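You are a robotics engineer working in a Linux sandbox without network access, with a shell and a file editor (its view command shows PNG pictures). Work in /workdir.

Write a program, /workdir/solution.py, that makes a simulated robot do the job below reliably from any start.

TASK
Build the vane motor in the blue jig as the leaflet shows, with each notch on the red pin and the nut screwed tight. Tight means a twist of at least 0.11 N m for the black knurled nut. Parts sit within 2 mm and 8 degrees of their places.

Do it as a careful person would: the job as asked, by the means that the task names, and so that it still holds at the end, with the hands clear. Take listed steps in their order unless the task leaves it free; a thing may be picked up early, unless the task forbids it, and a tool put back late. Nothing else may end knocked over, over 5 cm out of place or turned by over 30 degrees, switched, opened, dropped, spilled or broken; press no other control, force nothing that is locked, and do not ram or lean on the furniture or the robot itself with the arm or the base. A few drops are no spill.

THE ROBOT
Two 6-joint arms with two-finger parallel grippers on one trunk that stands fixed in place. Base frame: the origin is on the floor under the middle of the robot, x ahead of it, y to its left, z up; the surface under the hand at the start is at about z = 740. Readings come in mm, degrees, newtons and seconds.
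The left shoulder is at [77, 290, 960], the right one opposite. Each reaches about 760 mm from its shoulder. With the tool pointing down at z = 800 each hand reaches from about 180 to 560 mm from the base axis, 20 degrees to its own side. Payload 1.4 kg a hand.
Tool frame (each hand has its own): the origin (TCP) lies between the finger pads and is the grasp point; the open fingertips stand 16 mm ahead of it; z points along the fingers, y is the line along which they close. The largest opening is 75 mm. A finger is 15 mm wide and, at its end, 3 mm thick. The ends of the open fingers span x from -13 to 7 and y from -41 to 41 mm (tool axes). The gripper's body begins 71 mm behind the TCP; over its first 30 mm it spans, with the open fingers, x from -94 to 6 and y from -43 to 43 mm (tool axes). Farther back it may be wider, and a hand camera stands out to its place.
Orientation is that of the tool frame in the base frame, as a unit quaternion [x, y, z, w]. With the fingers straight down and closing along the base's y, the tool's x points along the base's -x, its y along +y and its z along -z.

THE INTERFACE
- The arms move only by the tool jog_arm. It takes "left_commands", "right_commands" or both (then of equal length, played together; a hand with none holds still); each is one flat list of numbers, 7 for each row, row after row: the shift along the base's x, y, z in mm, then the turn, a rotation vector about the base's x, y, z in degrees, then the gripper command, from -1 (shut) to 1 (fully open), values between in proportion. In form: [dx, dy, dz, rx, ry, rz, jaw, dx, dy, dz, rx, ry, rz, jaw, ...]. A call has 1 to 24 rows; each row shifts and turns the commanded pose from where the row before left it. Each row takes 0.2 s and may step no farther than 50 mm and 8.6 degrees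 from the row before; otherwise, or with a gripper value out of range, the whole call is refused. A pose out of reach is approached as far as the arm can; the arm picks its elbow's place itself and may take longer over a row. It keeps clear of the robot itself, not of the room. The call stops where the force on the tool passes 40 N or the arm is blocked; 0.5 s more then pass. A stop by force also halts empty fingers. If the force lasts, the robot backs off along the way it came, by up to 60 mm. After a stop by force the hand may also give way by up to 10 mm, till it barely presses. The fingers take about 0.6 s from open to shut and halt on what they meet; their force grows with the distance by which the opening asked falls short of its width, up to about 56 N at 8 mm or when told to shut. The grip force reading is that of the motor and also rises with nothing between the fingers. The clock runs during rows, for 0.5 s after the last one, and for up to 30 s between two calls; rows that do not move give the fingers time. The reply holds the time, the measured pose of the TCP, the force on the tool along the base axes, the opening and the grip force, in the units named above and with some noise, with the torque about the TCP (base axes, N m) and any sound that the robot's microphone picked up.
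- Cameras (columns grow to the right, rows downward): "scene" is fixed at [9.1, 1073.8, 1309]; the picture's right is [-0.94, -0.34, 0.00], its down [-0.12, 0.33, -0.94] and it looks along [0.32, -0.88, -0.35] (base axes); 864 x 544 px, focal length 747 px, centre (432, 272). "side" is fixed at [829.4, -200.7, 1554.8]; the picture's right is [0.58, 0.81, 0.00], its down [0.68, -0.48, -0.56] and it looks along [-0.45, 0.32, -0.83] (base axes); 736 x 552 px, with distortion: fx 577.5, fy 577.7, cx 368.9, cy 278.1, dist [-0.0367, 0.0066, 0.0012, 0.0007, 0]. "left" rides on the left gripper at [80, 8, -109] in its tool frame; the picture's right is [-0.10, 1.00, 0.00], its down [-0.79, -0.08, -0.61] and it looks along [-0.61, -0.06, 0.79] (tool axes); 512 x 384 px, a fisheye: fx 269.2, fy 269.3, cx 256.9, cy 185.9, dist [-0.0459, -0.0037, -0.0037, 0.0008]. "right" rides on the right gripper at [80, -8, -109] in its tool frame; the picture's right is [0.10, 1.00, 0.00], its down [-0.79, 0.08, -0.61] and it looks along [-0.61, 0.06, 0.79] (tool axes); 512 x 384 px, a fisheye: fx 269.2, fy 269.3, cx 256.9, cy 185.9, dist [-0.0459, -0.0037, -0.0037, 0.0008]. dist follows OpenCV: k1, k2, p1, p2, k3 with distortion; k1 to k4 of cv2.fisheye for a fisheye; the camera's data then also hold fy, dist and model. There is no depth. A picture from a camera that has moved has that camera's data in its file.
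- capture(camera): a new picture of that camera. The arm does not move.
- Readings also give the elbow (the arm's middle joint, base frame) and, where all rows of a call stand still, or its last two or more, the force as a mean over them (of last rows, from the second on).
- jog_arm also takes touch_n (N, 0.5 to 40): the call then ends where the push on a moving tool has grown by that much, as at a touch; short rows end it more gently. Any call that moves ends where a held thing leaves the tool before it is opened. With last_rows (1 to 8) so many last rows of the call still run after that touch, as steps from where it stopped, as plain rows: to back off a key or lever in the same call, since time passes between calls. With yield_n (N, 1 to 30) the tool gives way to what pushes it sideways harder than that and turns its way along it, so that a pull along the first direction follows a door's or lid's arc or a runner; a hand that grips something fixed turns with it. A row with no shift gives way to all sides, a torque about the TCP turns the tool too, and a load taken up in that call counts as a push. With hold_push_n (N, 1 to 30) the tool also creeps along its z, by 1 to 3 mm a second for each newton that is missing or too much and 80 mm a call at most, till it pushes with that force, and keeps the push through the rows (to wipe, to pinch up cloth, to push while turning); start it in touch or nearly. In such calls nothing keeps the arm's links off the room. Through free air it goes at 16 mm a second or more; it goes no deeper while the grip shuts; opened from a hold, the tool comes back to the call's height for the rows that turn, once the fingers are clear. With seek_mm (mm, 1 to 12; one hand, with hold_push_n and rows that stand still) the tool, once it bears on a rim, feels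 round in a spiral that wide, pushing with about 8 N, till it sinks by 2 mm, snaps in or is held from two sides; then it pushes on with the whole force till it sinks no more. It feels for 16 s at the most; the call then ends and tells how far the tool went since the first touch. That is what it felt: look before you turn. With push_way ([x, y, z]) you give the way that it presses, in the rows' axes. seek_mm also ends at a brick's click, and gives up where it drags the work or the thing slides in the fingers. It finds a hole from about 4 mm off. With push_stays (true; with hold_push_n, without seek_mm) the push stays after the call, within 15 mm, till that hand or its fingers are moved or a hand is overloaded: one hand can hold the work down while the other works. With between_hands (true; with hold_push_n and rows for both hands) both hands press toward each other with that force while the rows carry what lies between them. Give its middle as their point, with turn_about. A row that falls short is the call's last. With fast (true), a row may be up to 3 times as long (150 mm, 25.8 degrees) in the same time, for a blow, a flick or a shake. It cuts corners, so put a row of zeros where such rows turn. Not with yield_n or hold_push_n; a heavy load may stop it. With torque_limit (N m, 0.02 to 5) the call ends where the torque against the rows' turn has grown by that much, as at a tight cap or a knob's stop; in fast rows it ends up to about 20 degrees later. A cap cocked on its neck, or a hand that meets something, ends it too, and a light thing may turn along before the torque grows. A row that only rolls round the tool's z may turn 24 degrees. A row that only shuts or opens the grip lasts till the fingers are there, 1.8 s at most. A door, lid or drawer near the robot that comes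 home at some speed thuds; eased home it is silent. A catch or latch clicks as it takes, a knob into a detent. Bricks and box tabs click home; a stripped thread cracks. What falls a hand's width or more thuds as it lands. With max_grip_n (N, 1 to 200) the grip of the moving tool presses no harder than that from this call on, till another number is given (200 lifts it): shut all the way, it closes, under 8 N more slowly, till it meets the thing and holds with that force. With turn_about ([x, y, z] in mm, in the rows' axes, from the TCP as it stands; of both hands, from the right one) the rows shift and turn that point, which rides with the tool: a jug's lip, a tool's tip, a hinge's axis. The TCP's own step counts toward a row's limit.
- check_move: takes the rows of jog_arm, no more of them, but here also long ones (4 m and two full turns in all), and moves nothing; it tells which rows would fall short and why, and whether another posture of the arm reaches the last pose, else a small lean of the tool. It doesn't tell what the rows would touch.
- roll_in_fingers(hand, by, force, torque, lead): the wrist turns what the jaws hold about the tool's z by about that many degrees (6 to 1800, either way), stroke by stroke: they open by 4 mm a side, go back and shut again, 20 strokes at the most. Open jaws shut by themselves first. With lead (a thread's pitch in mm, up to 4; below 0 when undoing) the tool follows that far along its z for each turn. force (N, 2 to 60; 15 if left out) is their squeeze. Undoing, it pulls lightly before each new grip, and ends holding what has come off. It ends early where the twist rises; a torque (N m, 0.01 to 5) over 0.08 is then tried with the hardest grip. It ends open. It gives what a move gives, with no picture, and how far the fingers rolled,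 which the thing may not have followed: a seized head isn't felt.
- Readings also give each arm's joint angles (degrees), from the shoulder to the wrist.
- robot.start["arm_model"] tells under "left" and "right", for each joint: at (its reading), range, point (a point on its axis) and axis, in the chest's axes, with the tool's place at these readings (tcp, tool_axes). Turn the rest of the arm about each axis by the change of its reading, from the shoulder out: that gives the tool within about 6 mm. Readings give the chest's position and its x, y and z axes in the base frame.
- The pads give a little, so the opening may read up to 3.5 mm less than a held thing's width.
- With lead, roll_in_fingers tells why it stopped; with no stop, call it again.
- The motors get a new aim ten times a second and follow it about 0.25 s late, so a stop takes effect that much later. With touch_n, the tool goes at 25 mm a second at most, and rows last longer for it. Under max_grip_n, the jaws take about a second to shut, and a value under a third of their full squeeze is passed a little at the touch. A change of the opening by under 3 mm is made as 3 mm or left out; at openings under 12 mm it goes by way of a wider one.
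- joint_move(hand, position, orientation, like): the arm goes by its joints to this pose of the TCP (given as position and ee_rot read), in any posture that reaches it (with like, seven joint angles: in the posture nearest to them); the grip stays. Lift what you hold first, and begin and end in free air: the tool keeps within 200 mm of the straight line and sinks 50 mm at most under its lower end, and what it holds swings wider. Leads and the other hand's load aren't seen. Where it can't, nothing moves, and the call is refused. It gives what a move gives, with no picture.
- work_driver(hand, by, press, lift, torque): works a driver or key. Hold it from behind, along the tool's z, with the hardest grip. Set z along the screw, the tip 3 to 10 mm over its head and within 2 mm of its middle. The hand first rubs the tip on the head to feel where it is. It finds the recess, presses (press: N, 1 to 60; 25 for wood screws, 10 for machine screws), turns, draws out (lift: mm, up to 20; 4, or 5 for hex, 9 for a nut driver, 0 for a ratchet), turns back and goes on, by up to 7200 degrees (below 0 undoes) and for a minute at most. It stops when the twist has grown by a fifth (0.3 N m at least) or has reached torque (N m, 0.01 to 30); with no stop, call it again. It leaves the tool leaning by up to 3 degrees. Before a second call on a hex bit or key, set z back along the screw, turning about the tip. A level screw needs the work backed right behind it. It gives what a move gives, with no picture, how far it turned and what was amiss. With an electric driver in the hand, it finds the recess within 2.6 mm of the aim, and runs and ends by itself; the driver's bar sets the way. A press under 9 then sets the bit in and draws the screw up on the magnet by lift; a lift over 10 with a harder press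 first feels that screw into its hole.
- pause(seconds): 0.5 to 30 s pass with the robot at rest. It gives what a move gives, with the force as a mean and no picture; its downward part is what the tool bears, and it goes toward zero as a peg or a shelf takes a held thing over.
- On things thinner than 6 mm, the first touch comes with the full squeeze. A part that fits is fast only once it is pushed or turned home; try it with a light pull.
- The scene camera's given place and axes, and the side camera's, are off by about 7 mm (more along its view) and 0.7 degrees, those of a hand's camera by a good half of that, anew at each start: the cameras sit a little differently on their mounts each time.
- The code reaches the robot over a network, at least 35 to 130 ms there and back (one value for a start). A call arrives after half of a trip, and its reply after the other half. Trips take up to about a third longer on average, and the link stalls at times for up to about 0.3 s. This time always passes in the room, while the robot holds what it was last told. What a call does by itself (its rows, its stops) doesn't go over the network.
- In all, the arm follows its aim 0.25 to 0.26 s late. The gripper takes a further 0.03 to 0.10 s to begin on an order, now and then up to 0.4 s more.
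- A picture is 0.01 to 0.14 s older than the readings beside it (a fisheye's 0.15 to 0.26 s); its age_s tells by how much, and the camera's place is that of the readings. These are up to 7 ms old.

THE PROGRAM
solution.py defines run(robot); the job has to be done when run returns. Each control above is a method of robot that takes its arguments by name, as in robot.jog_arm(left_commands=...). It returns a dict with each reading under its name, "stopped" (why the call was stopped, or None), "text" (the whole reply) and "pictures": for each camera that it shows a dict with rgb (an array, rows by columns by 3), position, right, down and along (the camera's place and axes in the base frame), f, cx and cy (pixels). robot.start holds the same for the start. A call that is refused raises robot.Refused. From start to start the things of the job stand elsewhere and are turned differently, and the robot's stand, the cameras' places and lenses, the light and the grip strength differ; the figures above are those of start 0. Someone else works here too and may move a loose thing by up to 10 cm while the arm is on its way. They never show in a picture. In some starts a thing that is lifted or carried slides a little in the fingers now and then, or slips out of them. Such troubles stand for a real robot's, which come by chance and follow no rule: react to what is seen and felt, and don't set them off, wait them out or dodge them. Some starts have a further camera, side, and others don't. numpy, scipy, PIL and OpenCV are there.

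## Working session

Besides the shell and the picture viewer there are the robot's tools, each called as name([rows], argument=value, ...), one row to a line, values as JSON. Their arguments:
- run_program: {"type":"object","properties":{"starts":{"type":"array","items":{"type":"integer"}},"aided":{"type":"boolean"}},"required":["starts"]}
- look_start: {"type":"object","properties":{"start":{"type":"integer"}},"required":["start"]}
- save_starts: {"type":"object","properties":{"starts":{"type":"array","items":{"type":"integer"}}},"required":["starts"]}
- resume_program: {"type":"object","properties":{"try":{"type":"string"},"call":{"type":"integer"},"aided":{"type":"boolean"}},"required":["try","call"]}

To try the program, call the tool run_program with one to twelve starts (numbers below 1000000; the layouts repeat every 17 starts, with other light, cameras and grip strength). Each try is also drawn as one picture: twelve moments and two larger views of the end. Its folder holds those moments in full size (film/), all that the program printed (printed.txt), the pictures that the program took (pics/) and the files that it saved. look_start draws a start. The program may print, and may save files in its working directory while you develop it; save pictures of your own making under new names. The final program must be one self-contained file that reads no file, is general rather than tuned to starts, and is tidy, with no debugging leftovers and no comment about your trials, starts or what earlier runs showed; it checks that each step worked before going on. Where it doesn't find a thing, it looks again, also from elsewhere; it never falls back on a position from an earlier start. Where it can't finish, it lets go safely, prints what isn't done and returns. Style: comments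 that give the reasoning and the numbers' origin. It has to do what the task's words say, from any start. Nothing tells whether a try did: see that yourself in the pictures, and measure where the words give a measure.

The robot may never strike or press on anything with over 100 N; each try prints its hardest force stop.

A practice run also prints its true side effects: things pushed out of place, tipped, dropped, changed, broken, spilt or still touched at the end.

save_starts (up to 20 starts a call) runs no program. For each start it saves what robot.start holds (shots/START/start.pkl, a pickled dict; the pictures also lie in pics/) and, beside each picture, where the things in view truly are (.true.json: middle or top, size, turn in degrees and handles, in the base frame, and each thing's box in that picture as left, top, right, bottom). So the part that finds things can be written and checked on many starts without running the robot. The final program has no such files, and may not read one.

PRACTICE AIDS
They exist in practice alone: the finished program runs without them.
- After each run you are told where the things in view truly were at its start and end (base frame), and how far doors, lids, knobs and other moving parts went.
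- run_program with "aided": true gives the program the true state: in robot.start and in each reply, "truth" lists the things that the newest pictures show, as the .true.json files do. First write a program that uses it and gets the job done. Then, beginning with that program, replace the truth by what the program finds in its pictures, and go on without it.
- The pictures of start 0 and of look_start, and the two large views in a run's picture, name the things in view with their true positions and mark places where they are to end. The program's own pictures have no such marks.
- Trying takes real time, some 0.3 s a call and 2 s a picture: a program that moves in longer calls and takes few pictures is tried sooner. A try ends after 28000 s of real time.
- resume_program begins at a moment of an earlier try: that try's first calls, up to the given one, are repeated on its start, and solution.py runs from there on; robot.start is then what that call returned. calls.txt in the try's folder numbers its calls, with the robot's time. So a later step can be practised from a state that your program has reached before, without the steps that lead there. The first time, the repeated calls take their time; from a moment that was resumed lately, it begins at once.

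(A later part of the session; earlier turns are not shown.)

```bash
cd /workdir && cat src/c_arm.py src/d_bench.py
```

```text
# ---------------------------------------------------------------- the arms

JOINTS = [0, 1, 3, 4, 5, 6]  # of the seven that the robot lists, one is fixed
SHOULDER, ELBOW, WRIST = 1, 2, [3, 4, 5]
# How far friction lets each joint trail its aim, measured by small steps; each arm refines it.
TRAIL = np.radians([0.25, 0.75, 0.6, 0.45, 0.5, 0.35])
# A pulse of one row moves a wrist joint once it passes the trail, then by 1 / 2.3 of the rest.
PULSE_GAIN = 2.3
STIFFNESS = np.array([80, 80, 80, 40, 10, 10]) * 1000.0  # N mm per radian, from the force readings
SAFE = TABLE + 100  # the tallest thing, the finished motor, stands 88 mm high
# The robot lets no corner of the fingers, the gripper or the camera come nearer
# than x = 160 under z = 860, where its own beam is, nor within 70 mm of the
# axis of the arm's own shoulder (found with check_move).
BEAM_X, BEAM_Z, MAST = 160 + 6, 860 + 8, 70 + 25
# An arm's unknown errors, in this order, and how large each tends to be.
OFFSET, SAG, BASE, EYE = slice(0, 6), slice(6, 12), slice(12, 15), slice(15, 21)
ERROR_SIZES = np.r_[np.radians([2.5] * 6), np.radians([0.01, 0.3, 0.3, 0.6, 0.6, 0.01]) / 100,
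                    [8, 5, 5], spread(4, 0.4)]


def hand_corners(opening):
    """The corners of fingers and camera in the tool frame, as columns; the four of the tips come first."""
    fingers = [(x, opening / 2 + y, z) for x, y, z in (
        (7, 4, 16), (-6, 4, 16), (7, 18, -35), (-60, 18, -35), (10, 27, -50), (-98, 27, -50))]
    return np.array([[x, side * y, z, 1] for x, y, z in (*fingers, (104, 18, -118), (95, 18, -97)) for side in (1, -1)]).T


class Kinematics:
    """Where one arm's tool is for given joint readings, as the motors have it and in truth."""

    def __init__(self, start, hand):
        self.hand, self.side = hand, 1 if hand == 'left' else -1
        model, camera = start['arm_model'][hand], start['pictures'][hand]
        chest = pose(start['chest position'], squared(start['chest axes']))
        self.zero = np.radians(model['at'])[JOINTS]
        self.limits = np.radians(model['range'])[JOINTS].T
        self.pivots = carry(chest, model['point'])[JOINTS]
        axes = np.array(model['axis'])[JOINTS] @ chest[:3, :3].T
        self.axes = axes / np.linalg.norm(axes, axis=1)[:, None]
        self.home = chest @ pose(model['tcp'], squared(model['tool_axes']))
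        self.mount = inverse(self.home) @ pose(
            camera['position'], squared([camera['right'], camera['down'], camera['along']]))
        self.errors = np.zeros(len(ERROR_SIZES))
        self.bend = 29  # the least for the elbow: a straighter arm creeps, and reads forces that are not there
        self.span = 75  # the opening that its moves leave room for

    def chain(self, joints):
        """The tool's pose by the model, and its twist for a unit turn of each joint."""
        turns, pivots = rotation(self.axes * (joints - self.zero)[..., None]), self.pivots[..., None]
        links = pose((pivots - turns @ pivots)[..., 0], turns)
        frames = np.stack(list(itertools.accumulate(np.moveaxis(links, -3, 0), np.matmul)), -3)
        tool = frames[..., -1, :, :] @ self.home
        axes = frames[..., :3, :3] @ self.axes[..., None]
        arms = (frames[..., :3, :3] @ pivots)[..., 0] + frames[..., :3, 3] - tool[..., None, :3, 3]
        return tool, np.concatenate([skew(arms) @ axes, axes], -2)[..., 0].swapaxes(-1, -2)

    def solve(self, frame, joints):
        """Joint angles for a pose, starting from the given ones, and whether they reach it."""
        weight = np.array([1, 1, 1, 200, 200, 200])
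        for _ in range(16):
            tool, slopes = self.chain(joints)
            error, slopes = (gap(tool, frame) * weight)[..., None], slopes.swapaxes(-1, -2) * weight
            size = np.linalg.norm(error, axis=-2, keepdims=True)
            if size.max() < 0.02:
                break
            normal = slopes @ slopes.swapaxes(-1, -2) + np.eye(6) * np.minimum(100, 5 * size)
            step = np.linalg.solve(normal, slopes @ error)[..., 0]
            step *= 0.6 / np.maximum(0.6, np.abs(step).max(-1, keepdims=True))
            joints = np.clip(joints + step, *self.limits)
        return joints, size[..., 0, 0] < 0.02

    def levers(self, joints):
        """The lever of the hand's weight about each joint; the weight sits 100 mm behind the TCP."""
        tool, slopes = self.chain(joints)
        return -(slopes[..., :3, :] + 100 * skew(tool[..., :3, 2]) @ slopes[..., 3:, :])[..., 2, :]

    def true_joints(self, joints):
        joints = joints + self.errors[OFFSET]
        return joints + self.errors[SAG] * self.levers(joints)

    def truly(self, joints):
        return pose(self.errors[BASE]) @ self.chain(self.true_joints(joints))[0]

    def eye(self):
        """The camera in the tool frame."""
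        return moved(self.mount, self.errors[EYE])

    def joints_for(self, frames, span=None):
        """The readings at which the tool is truly at these poses, and the degrees left to any limit.

        Those are -inf where a pose is out of reach.
        """
        way = frames[..., :2, 3] - self.pivots[0, :2]
        azimuth = np.degrees(np.arctan2(way[..., 1], way[..., 0]))
        roll = wrapped(heading(frames) - azimuth)
        guess = np.stack(np.broadcast_arrays(-self.side * azimuth, 40, 75, 60, 90, self.side * roll), -1)
        joints, reached = self.solve(pose(-self.errors[BASE]) @ frames, np.radians(guess))
        joints = joints - self.errors[SAG] * self.levers(joints) - self.errors[OFFSET]
        low = np.maximum(self.limits[0], np.radians([-180, -180, self.bend, -180, 0, -180]))
        room = np.degrees(np.minimum(joints - low, self.limits[1] - joints).min(-1))
        x, y, z, _ = np.moveaxis(self.chain(joints)[0] @ hand_corners(span or self.span), -2, 0)
        clear = (((x > BEAM_X) | (z > BEAM_Z)) & (np.hypot(x - self.pivots[0, 0], y - self.pivots[0, 1]) > MAST)).all(-1)
        return joints, np.where(reached & clear, room, -np.inf)

    def hidden(self, frames, thing):
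        """The share of a thing's top that the beam's edge (x = 157, z = 850 in pictures) hides from the camera."""
        x, _, z = np.moveaxis((frames @ self.mount)[..., :3, 3], -1, 0)
        middle, radius = carry(thing.frame, UP * thing.shape.high[2]), thing.shape.radius + 5
        return ramp(157 + (157 - x) * (850 - middle[2]) / np.maximum(z - 850, 1), middle[0] - radius, middle[0] + radius)

    def reaching(self, frame):
        """The readings for a pose; if it is too far the wrist leans in, if too near the hand moves out."""
        joints, room = self.joints_for(frame)
        if room > 1:
            return joints
        way = np.r_[frame[:2, 3] - self.pivots[0, :2], 0]
        axis = np.cross(way, UP) / np.linalg.norm(way)
        changes = [change for size in np.r_[0.5:6:0.5, 6:45:3] for change in (
            np.r_[0, 0, 0, np.radians(size) * axis], [2 * size, 0, 0, 0, 0, 0],
            np.r_[0, 0, 0, np.radians(size) * UP], np.r_[0, 0, 0, np.radians(-size) * UP])]
        joints, room = self.joints_for(moved(frame, np.array(changes)))
        if room.max() <= 1:
            raise Trouble(f'the {self.hand} arm cannot reach {frame[:3, 3].round()}')
        return joints[np.argmax(room > 1)]

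    def straight(self, start, goal):
        """Joint waypoints, 20 mm apart, of the straight way between two poses."""
        twist = gap(start, goal)
        count = int(np.linalg.norm(twist[:3]) / 20) + 1
        return [self.reaching(moved(start, twist * (k + 1) / count)) for k in range(count)]


class Arm(Kinematics):
    """Moves one arm. Every move is laid out in joint angles, because friction acts joint by joint."""

    def __init__(self, robot, hand):
        super().__init__(robot.start, hand)
        self.robot, self.rows = robot, []
        self.aim, self.jaw, self.load = self.zero.copy(), 1.0, 0.0
        self.bias, self.trail = np.zeros(6), TRAIL.copy()  # bias: against unmodelled weight
        self.breakaway = TRAIL[WRIST]
        self.adrift = False  # after a stop, until the robot's command is known again
        self.note(robot.start)

    def note(self, reply):
        """Keeps the readings of a reply: the angles, good to 0.06 degrees, refined by the pose."""
        self.reply = reply
        listed = np.radians(reply[self.hand + '_joint angles'])[JOINTS]
        read = pose(reply[self.hand + '_position'], Rotation.from_quat(reply[self.hand + '_ee_rot']).as_matrix())
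        tool, slopes = self.chain(listed)
        weight = np.radians(0.06) / spread(0.15, 0.06)
        error, slopes = gap(tool, read) * weight, slopes * weight[:, None]
        self.joints = listed + np.linalg.solve(slopes.T @ slopes + np.eye(6), slopes.T @ error)
        self.opening = reply[self.hand + '_grip_width']

    def tool(self):
        return self.truly(self.joints)

    def slopes_at(self, point):
        """The twist of a point of the tool for a unit turn of each joint."""
        tool, slopes = self.chain(self.true_joints(self.joints))
        return lever(tool[:3, :3] @ point) @ slopes

    def resting(self, joints):
        """The aims that hold the joints there, midway in their friction, with the load in the hand."""
        return joints + self.bias + self.load * self.chain(joints)[1][..., 2, :] / STIFFNESS

    def queue(self, aims):
        """Adds rows that take the command through these joint aims; a step over the limits is split."""
        for aim in np.clip(aims, *self.limits):
            whole = gap(self.chain(self.aim)[0], self.chain(aim)[0])
            count = int(max(np.linalg.norm(whole[:3]) / 48, np.degrees(np.linalg.norm(whole[3:])) / 8.3)) + 1
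            frames = self.chain(np.linspace(self.aim, aim, count + 1))[0]
            self.rows += [[*step[:3], *np.degrees(step[3:]), self.jaw]
                          for step in gap(frames[:-1], frames[1:]).round(9)]
            self.aim = aim

    def order(self, control, **arguments):
        """Calls one of the robot's controls; returns why it fell short, if it did."""
        try:
            self.note(control(**arguments))
            why = self.reply['stopped'] or 'out of reach' * ('out of reach' in self.reply['text'])
        except self.robot.Refused as refusal:
            why = str(refusal)
        if why:
            if 'torque' not in why: print('!! STOP call', LOG.base + len(LOG.log), why[:70], [line[:150] for line in self.reply['text'].split('\n') if 'out of reach' in line])  # DEBUG
            self.aim, self.adrift = self.joints.copy(), True
        return why

    def play(self, **options):
        """Sends the queued rows. A stop is trouble, except that under a torque limit it is returned."""
        rows, self.rows, why = self.rows, [], ''
        while rows and not why:
            commands = {self.hand + '_commands': np.ravel(rows[:24]).tolist()}
            rows, why = rows[24:], self.order(self.robot.jog_arm, **commands, **options)
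        if why and 'torque_limit' in options:
            return why
        if self.adrift:
            self.regain()
        if why:
            raise (Lost if 'left the tool' in why else Trouble)(f'the {self.hand} arm fell short: {why}')
        return ''

    def regain(self):
        """After a stop the robot's command is unknown; a joint move to the present pose sets it anew."""
        self.aim, self.adrift = self.joints.copy(), False
        self.order(self.robot.joint_move, hand=self.hand, position=self.reply[self.hand + '_position'],
                   orientation=self.reply[self.hand + '_ee_rot'], like=self.reply[self.hand + '_joint angles'])

    def glide(self, path, speed):
        """Queues a ride through joint aims at up to speed (mm/s; 4 mm count as a degree of the tool).

        It always ends at 30 mm/s, so that the joints always trail alike when they stop.
        """
        path = np.array([self.aim, *path])
        twists = (self.chain((path[1:] + path[:-1]) / 2)[1] @ np.diff(path, axis=0)[..., None])[..., 0]
        lengths = np.maximum(np.linalg.norm(twists[:, :3], axis=1), 4 * np.degrees(np.linalg.norm(twists[:, 3:], axis=1)))
        marks = np.r_[0, np.cumsum(lengths + 1e-3)]
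        for count in itertools.count(1):
            row = np.arange(count)
            pace = np.minimum(np.minimum(12 + 10 * row, 6 + 7 * row[::-1]), 0.2 * speed)
            if pace.sum() >= marks[-1]:
                break
        at = np.cumsum(pace) / pace.sum() * marks[-1]
        self.queue(np.stack([np.interp(at, marks, column) for column in path.T], 1))

    def follow(self, path, speed=160, free=True, **options):
        """Goes through joint waypoints, each aim leading by what its joint trails.

        free: nothing is touched, so a joint that was running at the end shows by its miss
        how far off its lead is.
        """
        path = np.array([self.joints, *path])
        steps = np.diff(path, axis=0)
        lead = self.trail * np.tanh(3 * steps / self.trail)
        self.queue([self.resting(path[0]) + lead[0]])
        self.glide(self.resting(path[1:]) + lead, speed)
        self.queue([self.aim] * 2)
        stop = self.play(**options)
        if free and np.linalg.norm(gap(self.truly(path[-1]), self.tool())[:3]) > 12:  # far more than friction explains
            print('!! adrift', LOG.base + len(LOG.log), report(gap(self.truly(path[-1]), self.tool())), np.degrees(self.joints).round())  # DEBUG
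            return self.regain()
        miss = np.clip(path[-1] - self.joints, -0.01, 0.01) * (free & (np.abs(steps[-1]) > 1.2 * self.trail))
        self.bias += 0.2 * miss
        self.trail = np.clip(self.trail + 0.2 * miss * np.sign(steps[-1]), 0.5 * TRAIL, 2 * TRAIL)
        if np.abs(self.bias).max() > np.radians(1):  # more than weight explains: the command is not where it is reckoned
            print('!! bias', LOG.base + len(LOG.log), np.degrees(self.bias).round(1))  # DEBUG
            self.bias = np.zeros(6)
            self.regain()
        LOG.notes.append(('follow', len(LOG.log), steps[-1], path[-1] - self.joints, self.bias.copy(), self.trail.copy(), free, self.load))  # DEBUG
        return stop

    def line(self, goal, speed=80, free=True):
        """Moves the tool straight to a pose."""
        self.follow(self.straight(self.tool(), goal), speed, free)

    def drop_in(self, goal):
        """Comes down onto a pose anew from 10 mm above: a short, direct move would end in a jump."""
        for rise in (10, 0):
            self.follow([self.reaching(raised(goal, rise))], 60)

    def touch_down(self, goal):
        """Goes down to a pose and beyond, and tells whether something stopped the tool.

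        A free move ends at most 4 mm high. The last aim, 14 mm beyond, presses with 6 N.
        """
        for depth in (8, 14):
            self.line(raised(goal, -depth), 30, False)
            if self.tool()[2, 3] > goal[2, 3] - depth + 4.5:
                return True
        return False

    def travel(self, goal, hang=0.0):
        """Goes up to the safe height, across by the joints and down. hang: of a load, under the tips."""
        level = SAFE + 18 + hang
        start = self.tool()
        if apart(start, goal) < 20 and np.linalg.norm(gap(start, goal)[3:]) < 0.15:
            return self.line(goal, 120)
        over = raised(goal, max(0, level - goal[2, 3]))
        path = self.straight(start, raised(start, max(0, level - start[2, 3])))
        for joints in np.linspace(path[-1], self.reaching(over), 9)[1:]:
            between = self.truly(joints)
            path.append(self.reaching(raised(between, max(0, level - between[2, 3]))))
        self.follow(path + self.straight(over, goal) * int(over[2, 3] > goal[2, 3]))

    def peck(self, goal, point, depth, lift):
        """Brings a point of the tool down onto its goal, aiming depth (mm) beyond it.

        Friction makes a slow push end in a jump of millimetres, but a short pulse moves a
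        wrist joint by tenths. So the wrist aims the point (after a lift, if it rests on something)
        and then the shoulder alone comes down. Each millimetre of depth presses with 0.4 N.
        """
        slopes, used = self.slopes_at(point), [SHOULDER, *WRIST]
        error = gap(self.tool() @ pose(point), goal @ pose(point))
        step, start = np.zeros(6), self.joints
        step[used] = np.linalg.solve(slopes[[0, 1, 2, 5]][:, used], error[[0, 1, 2, 5]])
        taps = np.clip(step[WRIST], -0.025, 0.025)
        down = np.eye(6)[SHOULDER] * -np.sign(slopes[2, SHOULDER])
        high = self.resting(start) - lift * down * (self.trail + np.radians(0.8))
        self.queue([high] * (2 if lift else 1))
        high[WRIST] += taps
        pulse = high.copy()
        pulse[WRIST] += self.breakaway * np.tanh(taps / 0.0007) + (PULSE_GAIN - 1) * taps
        low = high.copy()
        low[SHOULDER] = (self.resting(start) + step + down * (self.trail + depth / abs(slopes[2, SHOULDER])))[SHOULDER]
        self.queue([pulse, high, (high + low) / 2, low, low, low])
        self.play()
        # What a tap fell short by shows how much of the pulse went into breaking away.
        short = (taps - (self.joints - start)[WRIST]) * np.sign(taps) * (np.abs(taps) > 0.001)
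        self.breakaway = np.clip(self.breakaway + np.clip(0.7 * short, -0.003, 0.003), 0.002, 0.03)
        LOG.notes.append(('peck', len(LOG.log), step, self.joints - start, self.breakaway.copy()))  # DEBUG

    def set_jaw(self, opening):
        """Sets the opening for the next rows; the 75 mm span the command's range in proportion."""
        self.jaw = opening / 37.5 - 1

    def grip(self, opening):
        """Queues taking the strain off the joints, so that nothing jumps, and then moving the fingers."""
        self.queue([self.resting(self.joints)])
        self.set_jaw(opening)
        self.queue([self.aim] * 2)

    def capture(self):
        return Picture(self, self.robot.capture(camera=self.hand)['pictures'][self.hand])

    def look(self):
        """A picture taken at rest. A stretched arm creeps on for a while, and its pictures lag by degrees."""
        picture = self.capture()
        for _ in range(4 if np.degrees(self.joints[ELBOW]) < 50 else 0):
            if self.order(self.robot.pause, seconds=0.5):
                self.regain()
            earlier, picture = picture, self.capture()
            if (drift := picture.drift(earlier)) > 0.3: print('   drift', round(drift, 1), round(np.degrees(self.joints[ELBOW])))  # DEBUG
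            if picture.drift(earlier) < 0.5:
                break
        return picture


# ---------------------------------------------------------------- finding things, and calibrating on the jig

CELL = 1.5  # of the maps of the bench
GRID = np.stack(np.meshgrid(np.arange(100, 760, CELL), np.arange(-440, 440, CELL), [0.0],
                            indexing='ij'), -1)[:, :, 0]
ON_BENCH = spread([6, 6, 2.5], [0.6, 0.6, 6])  # doubt about a thing that stands on the bench


def ring(inner, outer, length=0, yaw=0):
    """A kernel that averages over a ring, or with a length over a band round a line."""
    line = np.arange(-int((outer + length / 2) / CELL), int((outer + length / 2) / CELL) + 1) * CELL
    place = (line[:, None] + 1j * line) * np.exp(-1j * np.radians(yaw))
    distance = np.hypot(np.maximum(np.abs(place.real) - length / 2, 0), place.imag)
    kernel = (distance >= inner) & (distance <= outer)
    return np.float32(kernel / kernel.sum()), np.angle(place)


class Map:
    """A picture laid onto the level plane at some height over the bench.

    Colours are logarithms relative to the green bench's, so light and colour cast drop out.
    """

    def __init__(self, picture, height):
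        pixels = picture.project(GRID + UP * (TABLE + height))
        self.rgb = sample(picture.rgb, pixels)
        # What lies far off or at a slant is too coarse to count much.
        far = np.linalg.norm(GRID + UP * TABLE - picture.camera[:3, 3], axis=2)
        self.weight = sample(picture.free, pixels) * np.float32(np.minimum(300 / far, 1) ** 4)
        colour = np.log(self.rgb + 8)
        near = self.weight > 0.5 * self.weight.max()
        if near.any():
            green = 2 * colour[..., 1] - colour[..., 0] - colour[..., 2]
            colour -= np.median(colour[near & (green >= np.percentile(green[near], 75))], axis=0)
        self.light = colour.mean(2)
        self.warm = colour[..., 0] - colour[..., 2]
        self.red = np.float32(self.rgb[..., 0] > 1.45 * self.rgb[..., 1])
        self.white = (self.light > 0.45) * (1 - self.red)
        self.bare = np.float32((self.light < 0.45) & (np.abs(self.warm) < 0.2))
        self.edges = edge_field(self.rgb, 0.8)

    def mean(self, layer, *band):
        kernel = ring(*band)[0]
        seen = self.weight > 0
        return (cv2.filter2D(layer * seen, -1, kernel)
                / np.maximum(cv2.filter2D(np.float32(seen), -1, kernel), 0.6))

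    def circle(self, radius):
        """Near 1 at the middle of a circular edge of this radius."""
        kernel, angle = ring(radius - CELL / 2, radius + CELL / 2)
        edges = self.edges * (self.weight > 0)[..., None]
        return -(cv2.filter2D(edges[..., 0], -1, np.float32(kernel * np.cos(2 * angle)))
                 - cv2.filter2D(edges[..., 1], -1, np.float32(kernel * np.sin(2 * angle))))


# For each shape: the height of its top face, and how much each place of a map looks like it.
# The holder is a white bar with a little red on it. The rotor's slots are edges that
# run across a circle of 14 mm, and so count below zero.
LOOKS = {
    JIG: (15, lambda m: ramp(m.mean(m.warm, 50, 75) - m.mean(m.warm, 0, 40), 0.1, 1.5)),
    HOLDER: (15, lambda m: np.max([m.mean(m.white + m.red, 0, 20, 105, yaw) - m.mean(m.white, 34, 44, 105, yaw)
                                   for yaw in range(0, 180, 12)], axis=0)
             * np.interp(m.mean(m.red, 0, 62), [0, 0.006, 0.15, 0.3], [0, 1, 1, 0])),
    LOWER_PLATE: (10, lambda m: m.circle(29) * ramp(m.mean(m.warm, 17, 26), 0.1, 0.4)),
    BEARING: (8, lambda m: m.circle(14) * ramp(m.mean(m.warm, 8.5, 11.5) - m.mean(m.warm, 17, 22), 0, 0.2)
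              * ramp(m.mean(m.warm, 17, 25), 0.6, 0.3)),
    CYLINDER: (24, lambda m: (m.circle(29) + cv2.dilate(m.circle(22.4), np.ones((3, 3)))) / 2
               * ramp(m.mean(np.abs(m.warm), 17, 27), 0.5, 0.2)),
    ROTOR: (49.5, lambda m: (m.circle(19.7) - m.circle(14)) * ramp(np.abs(m.mean(m.warm, 8, 18)), 0.6, 0.3)),
    FALLEN: (22, lambda m: 1.5 * m.mean(np.linalg.norm(m.edges, axis=2), 0, 22)
             * ramp(np.abs(m.mean(m.warm, 0, 15)), 0.6, 0.3)),
    VANE: (23, lambda m: ramp(m.mean(m.red, 0, 4), 0.1, 0.5) * ramp(m.mean(m.red, 25, 35), 0.3, 0.1)),
    NUT: (16, lambda m: m.circle(13.4) * ramp(m.mean(m.light, 0, 12), 0.1, -0.4)),
    LYING: (14, lambda m: ramp(m.mean(m.light, 22, 30) - m.mean(m.light, 0, 9), 0, 1.5)),
}
LOOKS[UPPER_PLATE] = LOOKS[LOWER_PLATE]
LOOKS |= {shape: (29, lambda m: ramp(m.mean(m.warm, 0, 12), 0.1, 0.8)) for shape in ON_RIM.values()}


def candidates(shape, pictures, count, taken=()):
    """The places that look most like the shape in all the pictures together."""
    height, likeness = LOOKS[shape]
    score = weight = 0
    for picture in pictures:
        view = Map(picture, height)
        like = likeness(view)
        if shape.radius < 45:  # the leaflet's drawings of parts have no bench round them
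            like = like * ramp(view.mean(view.bare, 32, 48), 0.15, 0.4)
        # The widening lets pictures agree that are a few millimetres at odds.
        score = score + cv2.dilate(np.float32(like), np.ones((3, 3))) * view.weight
        weight = weight + view.weight
    score = cv2.GaussianBlur(score / (weight + 0.3), (0, 0), 1.2)
    for thing in taken:
        if thing.frame[2, 3] < TABLE + 7:
            score[thing.shape.covers(carry(inverse(thing.frame), GRID))] = 0
    places = []
    while len(places) < count and score.max() > 0.1:
        place = GRID.reshape(-1, 3)[score.argmax()]
        places.append((score.max(), upright(*place[:2], TABLE)))
        score[np.linalg.norm(GRID - place, axis=2) < min(1.6 * shape.radius, 70)] = 0
    return places


class Calibration:
    """Works out both arms' errors, and the jig's place, from pictures of the jig and the fingers."""

    def __init__(self, arms):
        self.arms, self.jig, self.sightings = arms, None, []

    def add(self, picture, fit, of_jig):
        seen = inverse(picture.camera) @ fit.frame
        # Neighbouring samples err alike, hence 1.5 pixels where each is good to a fifth.
        noise = 1.5 ** 2 * np.linalg.inv(fit.information + np.diag(1 / spread(50, 20) ** 2))
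        self.sightings.append((picture.arm, picture.joints, seen, noise, of_jig))
        for _ in range(2 if len(self.sightings) > 12 else 4):
            self.improve()
        picture.locate()

    def improve(self):
        """One Gauss-Newton step for the errors of both arms and the jig's x, y and yaw."""
        size = len(ERROR_SIZES)
        prior = 1 / np.r_[ERROR_SIZES, ERROR_SIZES, 100, 100, 1] ** 2
        normal = np.diag(prior)
        pull = -prior * np.r_[self.arms[0].errors, self.arms[1].errors, 0, 0, 0]
        for arm, joints, seen, noise, of_jig in self.sightings:
            tool = arm.truly(joints)
            camera = tool @ arm.eye()
            thing = camera @ seen
            slopes = np.zeros((6, len(prior)))
            own = slopes[:, size * self.arms.index(arm):]
            own[:, EYE] = lever(thing[:3, 3] - camera[:3, 3]) @ np.kron(np.eye(2), tool[:3, :3])
            if of_jig:
                turns = lever(thing[:3, 3] - tool[:3, 3]) @ arm.chain(arm.true_joints(joints))[1]
                own[:, OFFSET], own[:, SAG], own[:3, BASE] = turns, turns * arm.levers(joints), np.eye(3)
                slopes[[0, 1, 5], [-3, -2, -1]] = -1
                noise = noise + np.radians(0.15) ** 2 * turns @ turns.T  # the joints' play
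            error = gap(thing, self.jig if of_jig else tool)
            weight = np.linalg.inv(noise + np.diag(spread(0.25, 0.1) ** 2))
            normal += slopes.T @ weight @ slopes
            pull += slopes.T @ weight @ error
        step = np.linalg.solve(normal, pull)
        for arm, change in zip(self.arms, (step[:size], step[size:-3])):
            arm.errors = arm.errors + change
        if self.jig is not None:
            self.jig = moved(self.jig, np.r_[step[-3:-1], 0, 0, 0, step[-1]])

    def views_of_jig(self, arm):
        return sum(seer is arm and of_jig for seer, *_, of_jig in self.sightings)

    def see_fingers(self, picture):
        """The open fingers' outline tells where the camera sits on the hand."""
        picture.locate()
        guesses = [picture.tool @ pose((x, y, 0)) for x in (-3, 0, 3) for y in (-3, 0, 3)]
        fit = best_fit(picture.fingers, guesses, picture, spread(4, 0.5), reach=6)
        if fit.support > 0.6:
            self.add(picture, fit, False)

    def find_jig(self, picture):
        """Looks for the jig anywhere in a picture. It has a support over 0.8, its drawing on the leaflet 0.5."""
        picture.locate()
        for _, place in candidates(JIG, [picture], 2):
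            found = search(JIG, place, picture, 15, 2.5, range(0, 180, 5))[:2]
            fit = best_fit(JIG, [frame @ upright(0, 0, 0, yaw) for frame in found for yaw in (0, 180)],
                           picture, spread(15, 3), reach=6)
            pin = picture.colours(carry(fit.frame, [[*RED_PIN, z] for z in range(30, 62, 4)]))
            if fit.count > 200 and fit.support > 0.7 and (pin[:, 0] > 1.15 * pin[:, 1]).mean() > 0.6:
                return upright(*fit.frame[:2, 3], TABLE, yaw_of(fit.frame))
        return None

    def see_jig(self, picture):
        """Fits the jig near its known place; an arm's first picture may have it 50 mm off."""
        picture.locate()
        if picture.shows(carry(self.jig, JIG.points)).mean() > 0.5:
            span, yaws = (14, (0,)) if self.views_of_jig(picture.arm) else (50, (-5, 0, 5))
            fit = best_fit(JIG, search(JIG, self.jig, picture, span, 2.5, yaws)[:2], picture, spread(15, 3), reach=6)
            print('   cal', picture.arm.hand, fit.count, round(fit.support, 2), report(gap(self.jig, fit.frame)))  # DEBUG
            if fit.count > 200 and fit.support > 0.6:
                self.add(picture, fit, True)
```

```bash
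cd /workdir && cat src/e_plan.py src/f_survey.py
```

```text
# ---------------------------------------------------------------- planning the grips

class Part:
    """How a shape is held.

    width: across the fingers. tips: how far the fingertips stay over its foot. top: where the
    gripped wall ends. period: the turn after which it is the same again (0 if it is round).
    weight: in N, from its size and its metal. yaw: of the first grip.
    """

    def __init__(self, width, tips, top, period, weight, yaw=0):
        self.width, self.tips, self.top, self.period, self.weight, self.yaw = width, tips, top, period, weight, yaw
        self.wide, self.ajar = min(75, width + max(14, tips / 1.5)), width + 8  # the openings to take it and to let go
        self.span = self.wide if yaw else 75
        self.small = 20 < width < 30 and top < 30  # too small for its size in a picture to tell its distance


PARTS = {BEARING: Part(28, 3.5, 8, 0, 0.3), CYLINDER: Part(58, 12, 24, 360, 2), VANE: Part(4, 17, 23, 180, 0),
         ROTOR: Part(39.4, 35, 49.5, 90, 2.2), FALLEN: Part(39.4, 11, 39.4, 360, 2.2),
         NUT: Part(26.8, 7, 16, 0, 0.4), LYING: Part(26.8, 6, 26.8, 360, 0.4), UPTURNED[NUT]: Part(26.8, 2.5, 10, 0, 0.4)}
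PARTS |= {shape: part for plate in PLATES for shape, part in (
    (plate, Part(58, 3, 10, 360, 2)), (ON_RIM[plate], Part(58, 22, 58, 360, 2)), (UPTURNED[plate], Part(58, 3, 10, 0, 2)))}
# Where the hand has no room across a fallen rotor, it fetches it by the body's end faces, over the shaft.
ENDWISE = Part(23.3, 30, 39.4, 360, 2.2, 90)
LEANS = (-24, -16, -8, 0, 8, 16, 24, 30, 36)  # beyond these the camera comes down among the parts
FALLEN_LEANS = (-36, -33, -30, -20, 0, 12, 24, 36)  # a swing that rights a thing has to begin far back
YAW_STEP = 6


class Seat:
    """Where a thing is to go, with some heights over that place.

    clear: its foot passes over all that is near. gate: it meets the first close fit.
    loose: it may be let go. aim: the hand makes for this; 4 mm too deep press it down with 2 N.
    play: how far it can be off at the gate, along its x and y.
    """

    def __init__(self, frame, clear=0.0, gate=0.0, loose=1.5, aim=-4.0, play=(0.6, 0.6)):
        self.frame, self.clear, self.gate, self.loose, self.aim, self.play = frame, clear, gate, loose, aim, play

    def at(self, frame):
        return Seat(frame, self.clear, self.gate, self.loose, self.aim, self.play)


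class Way:
    """One move of a thing: one of its grips, and the seat, turned the way that the thing arrives."""

    def __init__(self, thing, grips, grip, seat, cost=0.0, taking=0.0):
        self.thing, self.grips, self.grip, self.seat = thing, grips, grip, seat
        self.cost, self.taking = cost, taking  # of the whole move, and of taking the thing
        self.arm, self.hold = grips.kinds[grip[0]][0], grips.holds[grip]  # hold: the tool in the thing's frame


class Grips:
    """All the ways to hold one shape: a row for each arm and lean, a column for each yaw."""

    def __init__(self, arms, shape, part=None):
        self.shape, self.part, self.fallen = shape, part or PARTS[shape], isinstance(shape, Fallen)
        self.step = 180 if shape is VANE or shape.on_side else YAW_STEP
        # A round thing touches each finger along one upright line. A leaning finger reaches
        # lowest with its front corner, so that line is brought nearer to it. A flat vane can
        # be held by either corner, which keeps the fingers away from the rotor's shaft.
        self.kinds = [(arm, lean, across) for arm in arms for lean in (FALLEN_LEANS if self.fallen else LEANS)
                      for across in ((3, -3, 6, -5) if shape is VANE else (1 + lean / 12,))]
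        self.holds = np.array([[self.hold(yaw, lean, across) for yaw in range(self.part.yaw, 360, self.step)]
                               for _, lean, across in self.kinds])

    def hold(self, yaw, lean, across):
        """across: where the thing's axis crosses the fingertips' edge, along the tool's x."""
        axes = tool_axes(yaw, lean)
        x, y, z = axes @ [across, 0, 16]
        return pose([-x, -y, self.part.tips - (z if self.shape is VANE else (TIPS @ axes[2]).min())], axes)

    def costs(self, frame, rises, opening, obstacles):
        """How awkward each grip is with the thing there and at these heights over it; inf if it can't be."""
        foot = raised(frame, rises[0])
        far = np.linalg.norm(obstacles[:, :2] - foot[:2, 3], axis=1)
        above = obstacles[:, 2] - foot[2, 3] - self.part.tips + 6 * (self.shape is VANE)
        # Near the tips the fingers are slim; the hand spreads out only higher up.
        near = (above > 0.1) & (far < np.minimum(opening / 2 + 35 + 3 * above, 200))
        near = np.r_[obstacles[far < 200 if self.fallen else near], [[0, 0, 0]]]
        table = []
        for (arm, lean, across), holds in zip(self.kinds, self.holds):
            joints, room = arm.joints_for(np.array([raised(frame, rise) @ holds for rise in rises]), self.part.span)
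            elbow = np.degrees(joints[..., ELBOW])  # the straighter, the more the arm creeps and jumps
            cost = (ramp(elbow, 55, 35) + 2 * ramp(elbow, 35, 20) + ramp(room, 10, 3)).max(0)
            cost += abs(lean - 1) / 20 + 1.5 * ramp(lean, -8, -24) + 0.4 * (abs(across) > 4)
            for rise in (0, SAFE - frame[2, 3]):
                cost += 6 * arm.hidden(raised(frame, rise) @ holds, Thing(self.shape, frame))
            cost[room.min(0) < 3] = np.inf
            cost[(foot @ holds @ hand_corners(opening)[:, 4:])[:, 2].min(1) < TABLE + 6] = np.inf  # all but the tips
            for k in np.flatnonzero(np.isfinite(cost)):
                points = carry(inverse(foot @ holds[k]), near)
                clear = min(Fingers(width).clearance(points) for width in (opening, self.part.width))
                x, y, z = points.T
                in_sight = (x > 30) & (np.abs(y) < 20) & (16 - z > 1.56 * (x - 15))  # between camera and tips
                cost[k] += 3 * ramp(clear, 6, 1.5) + 4 * ramp(in_sight.sum(), 20, 80) if clear > 1.5 else np.inf
            table.append(cost)
        return np.array(table)

    def taking(self, frame, obstacles, balked=()):
        """The costs of taking the thing; the fingers should not come down where they have failed before."""
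        local = carry(inverse(frame), obstacles)
        covered = (self.shape.covers(local, -1) & (local[:, 2] > self.shape.high[2] + 3)).any()
        low = frame[2, 3] < TABLE + 10
        lowest = -self.part.tips * (low and self.part.small)  # the fingers feel for the bench beside it
        again = sum(np.abs(wrapped(heading(frame @ self.holds) - yaw, 180)) < 30 for yaw in balked)
        return self.costs(frame, (lowest, 20), self.part.wide, obstacles) + 10 * covered * low + 4 * again

    def putting(self, seat, obstacles):
        costs = self.costs(seat.frame, (max(1.5, seat.loose - 2.5), seat.clear + 6), self.part.ajar, obstacles)
        if self.shape in UPTURNED.values():  # the fingers stay level, and the second swing begins with the same grip
            costs[:, 1:] = np.inf
            if costs.min() < np.inf:
                costs += self.taking(seat.frame @ inverse(self.shape.swung), obstacles)
        return costs

    def longest_turn(self, frame, rises, opening, obstacles):
        """The grip from which the hand can turn farthest clockwise round the thing, and how far."""
        easy = self.costs(frame, rises, opening, obstacles) < 2.5
        easy &= np.array([lean >= 0 for _, lean, _ in self.kinds])[:, None]
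        runs = np.array([[np.argmin(np.roll(row[::-1], k + 1)) for k in range(len(row))] for row in easy])
        return np.unravel_index(runs.argmax(), runs.shape), (runs.max() - 1) * self.step

    def turns(self):
        """The shifts of the columns that leave the thing as it is."""
        return range(0, 360 // self.step, max(1, self.part.period // self.step))

    def best_way(self, thing, seat, taking, putting, turns):
        """The cheapest way by two tables of costs, with the seat turned by one of the given shifts."""
        total = np.array([taking + np.roll(putting, -turn, 1) for turn in turns])
        turn, kind, yaw = np.unravel_index(total.argmin(), total.shape)
        seat = seat.at(seat.frame @ upright(0, 0, 0, turns[turn] * self.step))
        return Way(thing, self, (kind, yaw), seat, total.min(), taking[kind, yaw])

    def onward(self, stopping, putting):
        """For each turn of a thing at a stop, the cost of the cheapest way on from there."""
        putting = np.min([np.roll(putting, -turn, 1) for turn in self.turns()], axis=0)
        return [(np.roll(stopping, -turn, 1) + putting).min() for turn in range(360 // self.step)]

    def by_way_of(self, thing, stop, taking, stopping, onward):
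        """The first leg of the cheapest way that sets the thing down at a stop and takes it anew.

        The second move counts as much as a cost of 3.
        """
        ways = [self.best_way(thing, stop, taking, stopping, [turn]) for turn in range(len(onward))]
        for way, cost in zip(ways, onward):
            way.cost += cost + 3
        return min(ways, key=lambda way: way.cost)


# ---------------------------------------------------------------- what lies where

# Poses from which the left hand sees its half of the bench: x, y, z, yaw and lean.
# They keep clear of a leaflet that stands as near as 500 mm. The right hand's are mirrored.
OVERVIEWS = ((250, 180, 950, 0, 0), (370, 160, 940, -10, 5), (450, 140, 930, -15, 15), (400, 60, 930, -35, 15))
FURTHER_VIEWS = ((300, 280, 900, 40, 0), (400, 250, 900, 30, 15), (380, -20, 900, -50, 30), (300, 40, 900, -60, 0))
PARKED = (250, 330, 950, 0, 0)
LOOSE = (HOLDER, LOWER_PLATE, UPPER_PLATE, BEARING, BEARING, CYLINDER, ROTOR, NUT)


def own_pose(arm, x, y, z, yaw, lean):
    return pose((x, y * arm.side, z), tool_axes(yaw * arm.side, lean))


def best_views(thing, pictures, blockers):
    """The three pictures that show most of a thing from nearest by."""
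    def merit(picture):
        points = carry(thing.frame, thing.shape.points[::10])
        shown = (picture.shows(points) & picture.in_view(points, blockers)).mean()
        return shown ** 2 / np.linalg.norm(picture.camera[:3, 3] - thing.frame[:3, 3]) ** 2
    return sorted(pictures, key=merit)[::-1][:3]


def locate(shape, guess, picture, span, yaws=(0,), blockers=()):
    """Fits a thing that stands on the bench within span of the guess, turned by about one of the yaws."""
    def fits(guesses):
        return [Fit(shape, frame, [picture], ON_BENCH, blockers=blockers) for frame in guesses]

    step = max(1.2, np.linalg.norm(picture.camera[:3, 3] - guess[:3, 3]) / 130)
    # A notch is too small to be sought before the rim is found; the cylinder's bore is off-centre, though.
    fit = max(fits(search(shape, guess, picture, span, step, yaws[::15] if shape is CYLINDER else yaws)[:3]),
              key=lambda fit: fit.support)
    if shape.name == 'holder':  # its long edges hold a fit even where the ends have caught wrongly
        return max(fits(fit.frame @ pose((x, 0, 0)) for x in (0, -3.5, 3.5)), key=lambda fit: fit.support)
    if shape is CYLINDER and len(yaws) > 1:
        return max(fits(search(shape, fit.frame, picture, 2, 1, yaws, 400)[:5]),
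                   key=lambda fit: fit.support + 0.15 * fit.support_of(NOTCH))
    if shape.on_side:  # where nothing tells which way round it lies, the guess stands
        def sign(fit):
            return 5 * streaks(fit.frame, picture) if shape is FALLEN else fit.support + fit.support_of(BOSS)
        for f in fits(fit.frame @ upright(0, 0, 0, yaw) for yaw in (0, 180) if span in (10, 16)): print('   ends', round(yaw_of(f.frame)), round(f.support, 2), round(sign(f), 2))  # DEBUG
        return max(fits(fit.frame @ upright(0, 0, 0, yaw) for yaw in (0, 180)),
                   key=lambda fit: sign(fit) + 0.08 * fit.frame[:3, 0] @ guess[:3, 0])
    if shape in PLATES:
        fit.frame = to_notch(fit.frame, picture, guess)
    return fit


def all_yaws(shape):
    """The turns to try for a thing whose yaw is not known; a plate's notch is sought by itself."""
    if shape is VANE or shape.on_side:
        return range(0, 180, 10)
    return {HOLDER: range(0, 360, 5), CYLINDER: range(0, 360, 3), ROTOR: range(0, 90, 10)}.get(shape, (0,))


class Bench:
    """Keeps the jig, the parts in it, and the loose things."""

    def __init__(self, arms):
        self.arms, self.calibration = arms, Calibration(arms)
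        self.loose, self.built = [], []
        self.holder = None
        self.corners = None  # of the stretch of bench that things have been seen on
        self.edge = None     # the y at which the brown table begins

    def stack(self, jig):
        """The parts built in so far, for a pose of the jig."""
        return [Thing(part.shape, jig @ part.frame) for part in self.built]

    def things(self, but=None):
        jig = self.calibration.jig
        return [Thing(JIG, jig), *self.stack(jig), *(t for t in self.loose if t is not but)]

    def obstacles(self, but=None):
        """Points on all things, on the brown table, and on a wall that leans as the leaflet does."""
        (near, _, _), (far, _, _) = self.corners
        wall = [[far + 15 + 0.73 * height, y, TABLE + height] for height in range(0, 260, 10) for y in range(-300, 300, 15)]
        table = [[x, self.edge + y * y, TABLE + 20] for x in np.arange(near - 60, far + 60, 5) for y in range(12)]
        return np.concatenate([carry(t.frame, t.shape.seen_from(np.array([300, 0, 3000.0]))[0])
                               for t in self.things(but)] + [wall, table])

    def park(self, arm):
        if apart(arm.tool(), own_pose(arm, *PARKED)) > 40:
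            arm.travel(own_pose(arm, *PARKED))

    def call(self, arm):
        """Makes room for one arm to work."""
        self.park(self.arms[arm is self.arms[0]])

    def tour(self, arm, views):
        """Takes a picture from each of these poses."""
        self.call(arm)
        arm.set_jaw(75)
        pictures = []
        for view in views:
            try:
                arm.travel(view)
                pictures.append(arm.look())
            except Trouble as trouble:
                print(f'A view is left out: {trouble}.')
        return pictures

    def calibrate(self, arm, views):
        """Takes pictures of the bench, and then of the jig from many sides; returns them all."""
        calibration, pictures = self.calibration, self.tour(arm, [own_pose(arm, *view) for view in views])[::-1]
        for picture in pictures:
            calibration.see_fingers(picture)
        for picture in pictures:
            if calibration.jig is None:
                calibration.jig = calibration.find_jig(picture)
        if calibration.jig is None:
            return pictures
        for picture in pictures:
            calibration.see_jig(picture)
        for view in self.views_of(arm, raised(calibration.jig, 20), 4):
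            for picture in self.tour(arm, [view]):
                pictures.append(picture)
                calibration.see_jig(picture)
        return pictures

    def views_of(self, arm, target, count):
        """Poses at a safe height that show the target beside the fingertips, from far-apart sides."""
        views = []
        for yaw in range(-135, 136, 15):
            for lean in (0, 15, 30):
                axes = tool_axes(yaw, lean)
                eye, sight = axes @ arm.mount[:3, 3], axes @ [-0.37, 0, 0.93]
                distance = (SAFE + 30 + eye[2] - target[2, 3]) / -sight[2]
                view = pose(target[:3, 3] - distance * sight - eye, axes)
                if arm.joints_for(view)[1] > 6 and view[0, 3] > BEAM_X and arm.hidden(view, Thing(BEARING, target)) == 0:
                    views.append((yaw, lean, view))
        chosen = views[:1]
        while len(chosen) < min(count, len(views)):
            chosen.append(max(views, key=lambda v: min(np.hypot(v[0] - c[0], 2 * (v[1] - c[1])) for c in chosen)))
        return [view for *_, view in sorted(chosen, key=lambda v: v[0])]

    def spot(self, sought, pictures, weak, lost=None):
        """The thing of this shape that the pictures show best and that is not known yet.

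        A thing in plain view has a merit over 0.7, a chance likeness seldom over 0.5.
        So a weak match is only for when no more pictures are to come.
        """
        least, best = 0.15 if weak else 0.55, None
        others = [thing for thing in self.things(lost) if thing.slot is None]
        # The rotor stands on a foot of 8 mm and topples at a touch; the others have to drop for that.
        for shape in (shape for shape in LOOKS if shape.name == sought.name and (lost or shape in (sought, FALLEN))):
            for score, place in candidates(shape, pictures, 3, others):
                merit, frame = self.judge(shape, score, place, pictures, others)
                if merit > least:
                    least, best = merit, Thing(shape, upright(*frame[:2, 3], TABLE, yaw_of(frame)))
            if least > 0.75:
                break
        return best

    @staticmethod
    def judge(shape, score, place, pictures, others):
        """The merit and the fitted pose of a place that has this score for looking like the shape."""
        views = best_views(Thing(shape, place), pictures, others)
        long = shape is HOLDER or shape.on_side  # a map shows the middle of these only roughly
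        fits = [locate(shape, place, view, min(shape.radius / 2, 35) if long else 6, all_yaws(shape), others)
                for view in views[:2]]
        supports = [fit.support for fit in fits]
        merit = score + np.mean(supports) - 0.5
        if shape is BEARING:  # from afar its rings blur into one another, but nothing else has their colours
            merit = score + max(score, *supports) - 0.5
        elif long:  # one view may fit by chance, or the wrong way round, so the same pose has to fit three
            supports = [np.mean([locate(shape, fit.frame, view, 6, (0,), others).support for view in views])
                        for fit in fits]
            merit = 3 * (max(supports) - 0.42)
            if shape is HOLDER:  # its support is over 0.9, but the leaflet's lines lend it up to 0.7
                merit = score + 3 * (max(supports) - 0.85)
        print('   ', 'fallen' * shape.on_side, shape.name, place[:2, 3], round(score, 2), [(round(float(f.support), 2), round(yaw_of(f.frame))) for f in fits], np.round(supports, 2) if long else '', round(merit, 2))  # DEBUG
        best = fits[np.argmax(supports)]
        return merit, best.frame if best.support > 0.6 else place

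    def pocket(self, plate, pictures):
        """How much the brightness varies across the rim of a bearing pocket: over 0.25, on a plain face under 0.11."""
        others, changes = self.things(plate), [0]
        for picture in best_views(plate, pictures, others):
            frame = Fit(LOWER_PLATE, plate.frame, [picture], ON_BENCH, blockers=others).frame
            rings = [carry(frame, hoop(radius, 10)) for radius in range(11, 19)]
            seen = np.all([picture.shows(points) & picture.in_view(points, others) for points in rings], axis=0)
            changes += list(np.ptp(np.log([picture.colours(points).mean(1) + 10 for points in rings]), axis=0)[seen])
        return np.mean(changes)

    def survey(self):
        """Calibrates both arms and finds every loose thing, if need be with a second round of pictures."""
        if self.holder: return  # DEBUG
        pictures = []
        for views in (OVERVIEWS, FURTHER_VIEWS):
            pictures += [picture for arm in self.arms for picture in self.calibrate(arm, views)]
            missing = self.take_stock(pictures, views is FURTHER_VIEWS)
            if missing is None:
                return
        raise Trouble(f'the {missing.name} is not in sight')

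    def take_stock(self, pictures, last):
        """Notes where everything lies; returns the first shape that is not found."""
        print('  jig views', [self.calibration.views_of_jig(arm) for arm in self.arms])  # DEBUG
        if min(self.calibration.views_of_jig(arm) for arm in self.arms) < 3:
            return JIG
        for picture in pictures:
            picture.locate()
        self.loose, missing = [], list(LOOSE)
        for weak in (False, last):  # a half-hidden thing may show only when its neighbours are known
            for shape in list(missing):
                if thing := self.spot(shape, pictures, weak):
                    self.loose.append(thing)
                    missing.remove(shape)
        if missing:
            return missing[0]
        plates = [thing for thing in self.loose if thing.shape in PLATES]
        print('   pockets', [round(self.pocket(plate, pictures), 2) for plate in plates])  # DEBUG
        for plate, shape in zip(sorted(plates, key=lambda plate: self.pocket(plate, pictures)), PLATES):
            plate.shape = shape
        self.corners = np.tile(self.calibration.jig[:3, 3], (2, 1))
        self.widen(self.things())
        self.edge = self.brown_table(pictures)
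        self.holder = next(thing for thing in self.loose if thing.shape is HOLDER)
        self.loose += [Thing(VANE, None, slot) for slot in VANE_SLOTS]
        self.update(self.holder, self.holder.frame)
        return None

    def widen(self, things):
        points = np.concatenate([self.corners, *(carry(thing.frame, thing.shape.points) for thing in things)])
        self.corners = np.array([points.min(0), points.max(0)])

    def brown_table(self, pictures):
        """A table 20 mm higher adjoins the bench on the left. Unless seen, it counts as touching the parts."""
        depth = (GRID[:, 0, 0] > self.corners[0, 0]) & (GRID[:, 0, 0] < self.corners[1, 0])
        brown = seen = 0
        for view in (Map(picture, 0) for picture in pictures):
            brown = brown + ((view.warm > 0.2) * view.weight)[depth].sum(0)
            seen = seen + view.weight[depth].sum(0)
        line = GRID[0, :, 1]
        return min(line[(brown > 0.7 * seen) & (line > self.corners[1, 1] - 20)], default=self.corners[1, 1])

    def update(self, thing, frame):
        """Stands a thing upright at a fitted pose, by the least turn that its symmetry allows."""
        if isinstance(thing.shape, Fallen) and tilt_of(frame) > 45:
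            spin = upright(0, 0, 0, np.degrees(np.arctan2(frame[2, 1], frame[2, 0])))  # a swing leaves x on top
            thing.shape, frame = thing.shape.better, frame @ spin @ thing.shape.righted
        period = 360 if thing is self.holder else PARTS[thing.shape].period
        turn = wrapped(yaw_of(frame) - yaw_of(thing.frame), period) if period else 0
        thing.frame = upright(*frame[:3, 3], yaw_of(thing.frame) + turn)
        for vane in self.loose:
            if vane.slot is not None:
                vane.frame = self.holder.frame @ upright(vane.slot, 0, 4, 90)

    def check(self, thing, picture, span, turned=False):
        """Fits a thing again near its known place, and tells whether it is there."""
        may_lean = thing.strayed and thing.shape.standing in PLATES and not thing.shape.on_side
        if may_lean:
            self.check_plate(thing, picture)
        if thing is self.holder or thing.slot is not None:
            # The holder's long edges fix a vane far better than its own short ones do.
            vanes = [vane for vane in self.loose if vane.slot is not None]
            shape = Shape('holder', *HOLDER.prisms, *(Prism((4, 10), 4, 27, (vane.slot, 0)) for vane in vanes))
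            others = [other for other in self.things(self.holder) if other not in vanes]
            thing, fit = self.holder, locate(shape, self.holder.frame, picture, span,
                                             (-6, -3, 0, 3, 6) if turned else (0,), others)
        else:
            fit = locate(thing.shape, thing.frame, picture, span,
                         all_yaws(thing.shape) if turned else (0,), self.things(thing))
        print('   check', thing.shape.name, fit.count, round(fit.support, 2), report(gap(thing.frame, fit.frame)), 'z', round(fit.frame[2, 3], 1), 'notch', round(fit.support_of(NOTCH), 2))  # DEBUG
        there = fit.support > 0.55 and fit.count > 20
        if turned and thing.shape is CYLINDER:  # a faint notch is believed only where it was seen before
            as_before = abs(yaw_of(inverse(thing.frame) @ fit.frame)) < 10
            there &= fit.support > 0.65 and (fit.support_of(NOTCH) > 0.2 or as_before)
        if there and may_lean and tilt_of(fit.frame) > 4:
            thing.frame = fit.frame
        elif there:
            self.update(thing, fit.frame)
        return there

    def check_plate(self, plate, picture):
        """Finds which face of a plate is up, and whether one side of it rests on a neighbour."""
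        others = self.things(plate)
        fit = locate(LOWER_PLATE, plate.frame, picture, 16, blockers=others)
        top = fit.frame @ pose(10 * UP)
        sight = picture.camera[:3, 3] - top[:3, 3]  # along this a guess can rise and still match the picture
        guesses = [moved(top, tilt * np.r_[29 * sight / sight[2], axis]) @ pose(-10 * UP)
                   for tilt in (0.15, 0.33) for axis in hoop(1, 0, range(0, 360, 60))]
        leaning = best_fit(LOWER_PLATE, guesses, picture, spread([4, 4, 2.5], 5), blockers=others)
        print('   plate', round(fit.support, 2), round(tilt_of(fit.frame), 1), 'leaning', round(leaning.support, 2), round(tilt_of(leaning.frame), 1), leaning.frame[:3, 3].round(1))  # DEBUG
        fit = leaning if leaning.support > fit.support + 0.1 else fit
        if fit.support > 0.55:
            plate.frame, standing = fit.frame, plate.shape.standing
            print('   pocket', round(self.pocket(plate, [picture]), 2))  # DEBUG
            right = (self.pocket(plate, [picture]) > 0.17) == (standing is UPPER_PLATE)
            plate.shape = standing if right else UPTURNED[standing]

    def check_nut(self, nut, picture):
        """Finds which face is up. In a close look a boss on top gains 0.45 to 0.85 of support, chance under 0.2."""
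        plain, boss = (locate(shape, nut.frame, picture, 10, blockers=self.things(nut)) for shape in (NUT, UPTURNED[NUT]))
        print('   boss', round(plain.support, 2), round(boss.support, 2), round(boss.support_of(BOSS), 2))  # DEBUG
        nut.shape = UPTURNED[NUT] if boss.support + boss.support_of(BOSS) - plain.support > 0.33 else NUT

    def check_round(self, thing, picture):
        """Like check, from higher up; the neighbours are fitted too, so that the fingers can avoid them."""
        for other in self.loose:
            near = apart(other.frame, thing.frame) < 70 + other.shape.radius
            if near and other is not thing and other.slot is None and (other is not self.holder or thing.slot is None):
                self.check(other, picture, 14)
        return self.check(thing, picture, 16, True)

    def seek(self, thing):
        """Looks for a thing that has been moved: first round its last place, then all over the bench."""
        thing = thing if thing.slot is None else self.holder
        arms = sorted(self.arms, key=lambda arm: -arm.side * thing.frame[1, 3])
        pictures = []
        for views, arm in itertools.product((None, OVERVIEWS, FURTHER_VIEWS), arms):
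            pictures += self.tour(arm, [own_pose(arm, *v) for v in views] if views else self.views_of(arm, thing.frame, 3))
            found = pictures and self.spot(thing.shape, pictures, views is FURTHER_VIEWS and arm is arms[1], thing)
            if found:
                thing.shape, thing.strayed = found.shape, True
                self.update(thing, found.frame)
                self.edge = max(self.edge, carry(thing.frame, thing.shape.points)[:, 1].max())
                return self.widen([thing])
        raise Trouble(f'the {thing.shape.name} is not in sight')

    def stops(self, thing):
        """Free places on the bench, well apart, where a thing can be set down for a while."""
        places = GRID[::8, ::8].reshape(-1, 3)
        places = places[((places > self.corners[0] + 10) & (places < self.corners[1] - 10))[:, :2].all(1)]
        places = places[(places[:, 0] > BEAM_X + 65) & (places[:, 1] < self.edge - thing.shape.radius - 20)]
        for other in self.things(thing):
            places = places[~other.shape.covers(carry(inverse(other.frame), places), min(thing.shape.radius + 20, 49))]
        # Both arms reach best about 350 mm ahead of the robot, midway between them.
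        chosen = []
        for place in sorted(places, key=lambda place: np.hypot(place[0] - 350, place[1] / 2)):
            if len(chosen) < 8 and all(np.linalg.norm(place - other) > 60 for other in chosen):
                chosen.append(place)
        return [upright(*place[:2], TABLE, yaw) for place in chosen
                for yaw in ((0, 45, 90, 135) if thing.shape is VANE or isinstance(thing.shape, Fallen) else (0,))]
```

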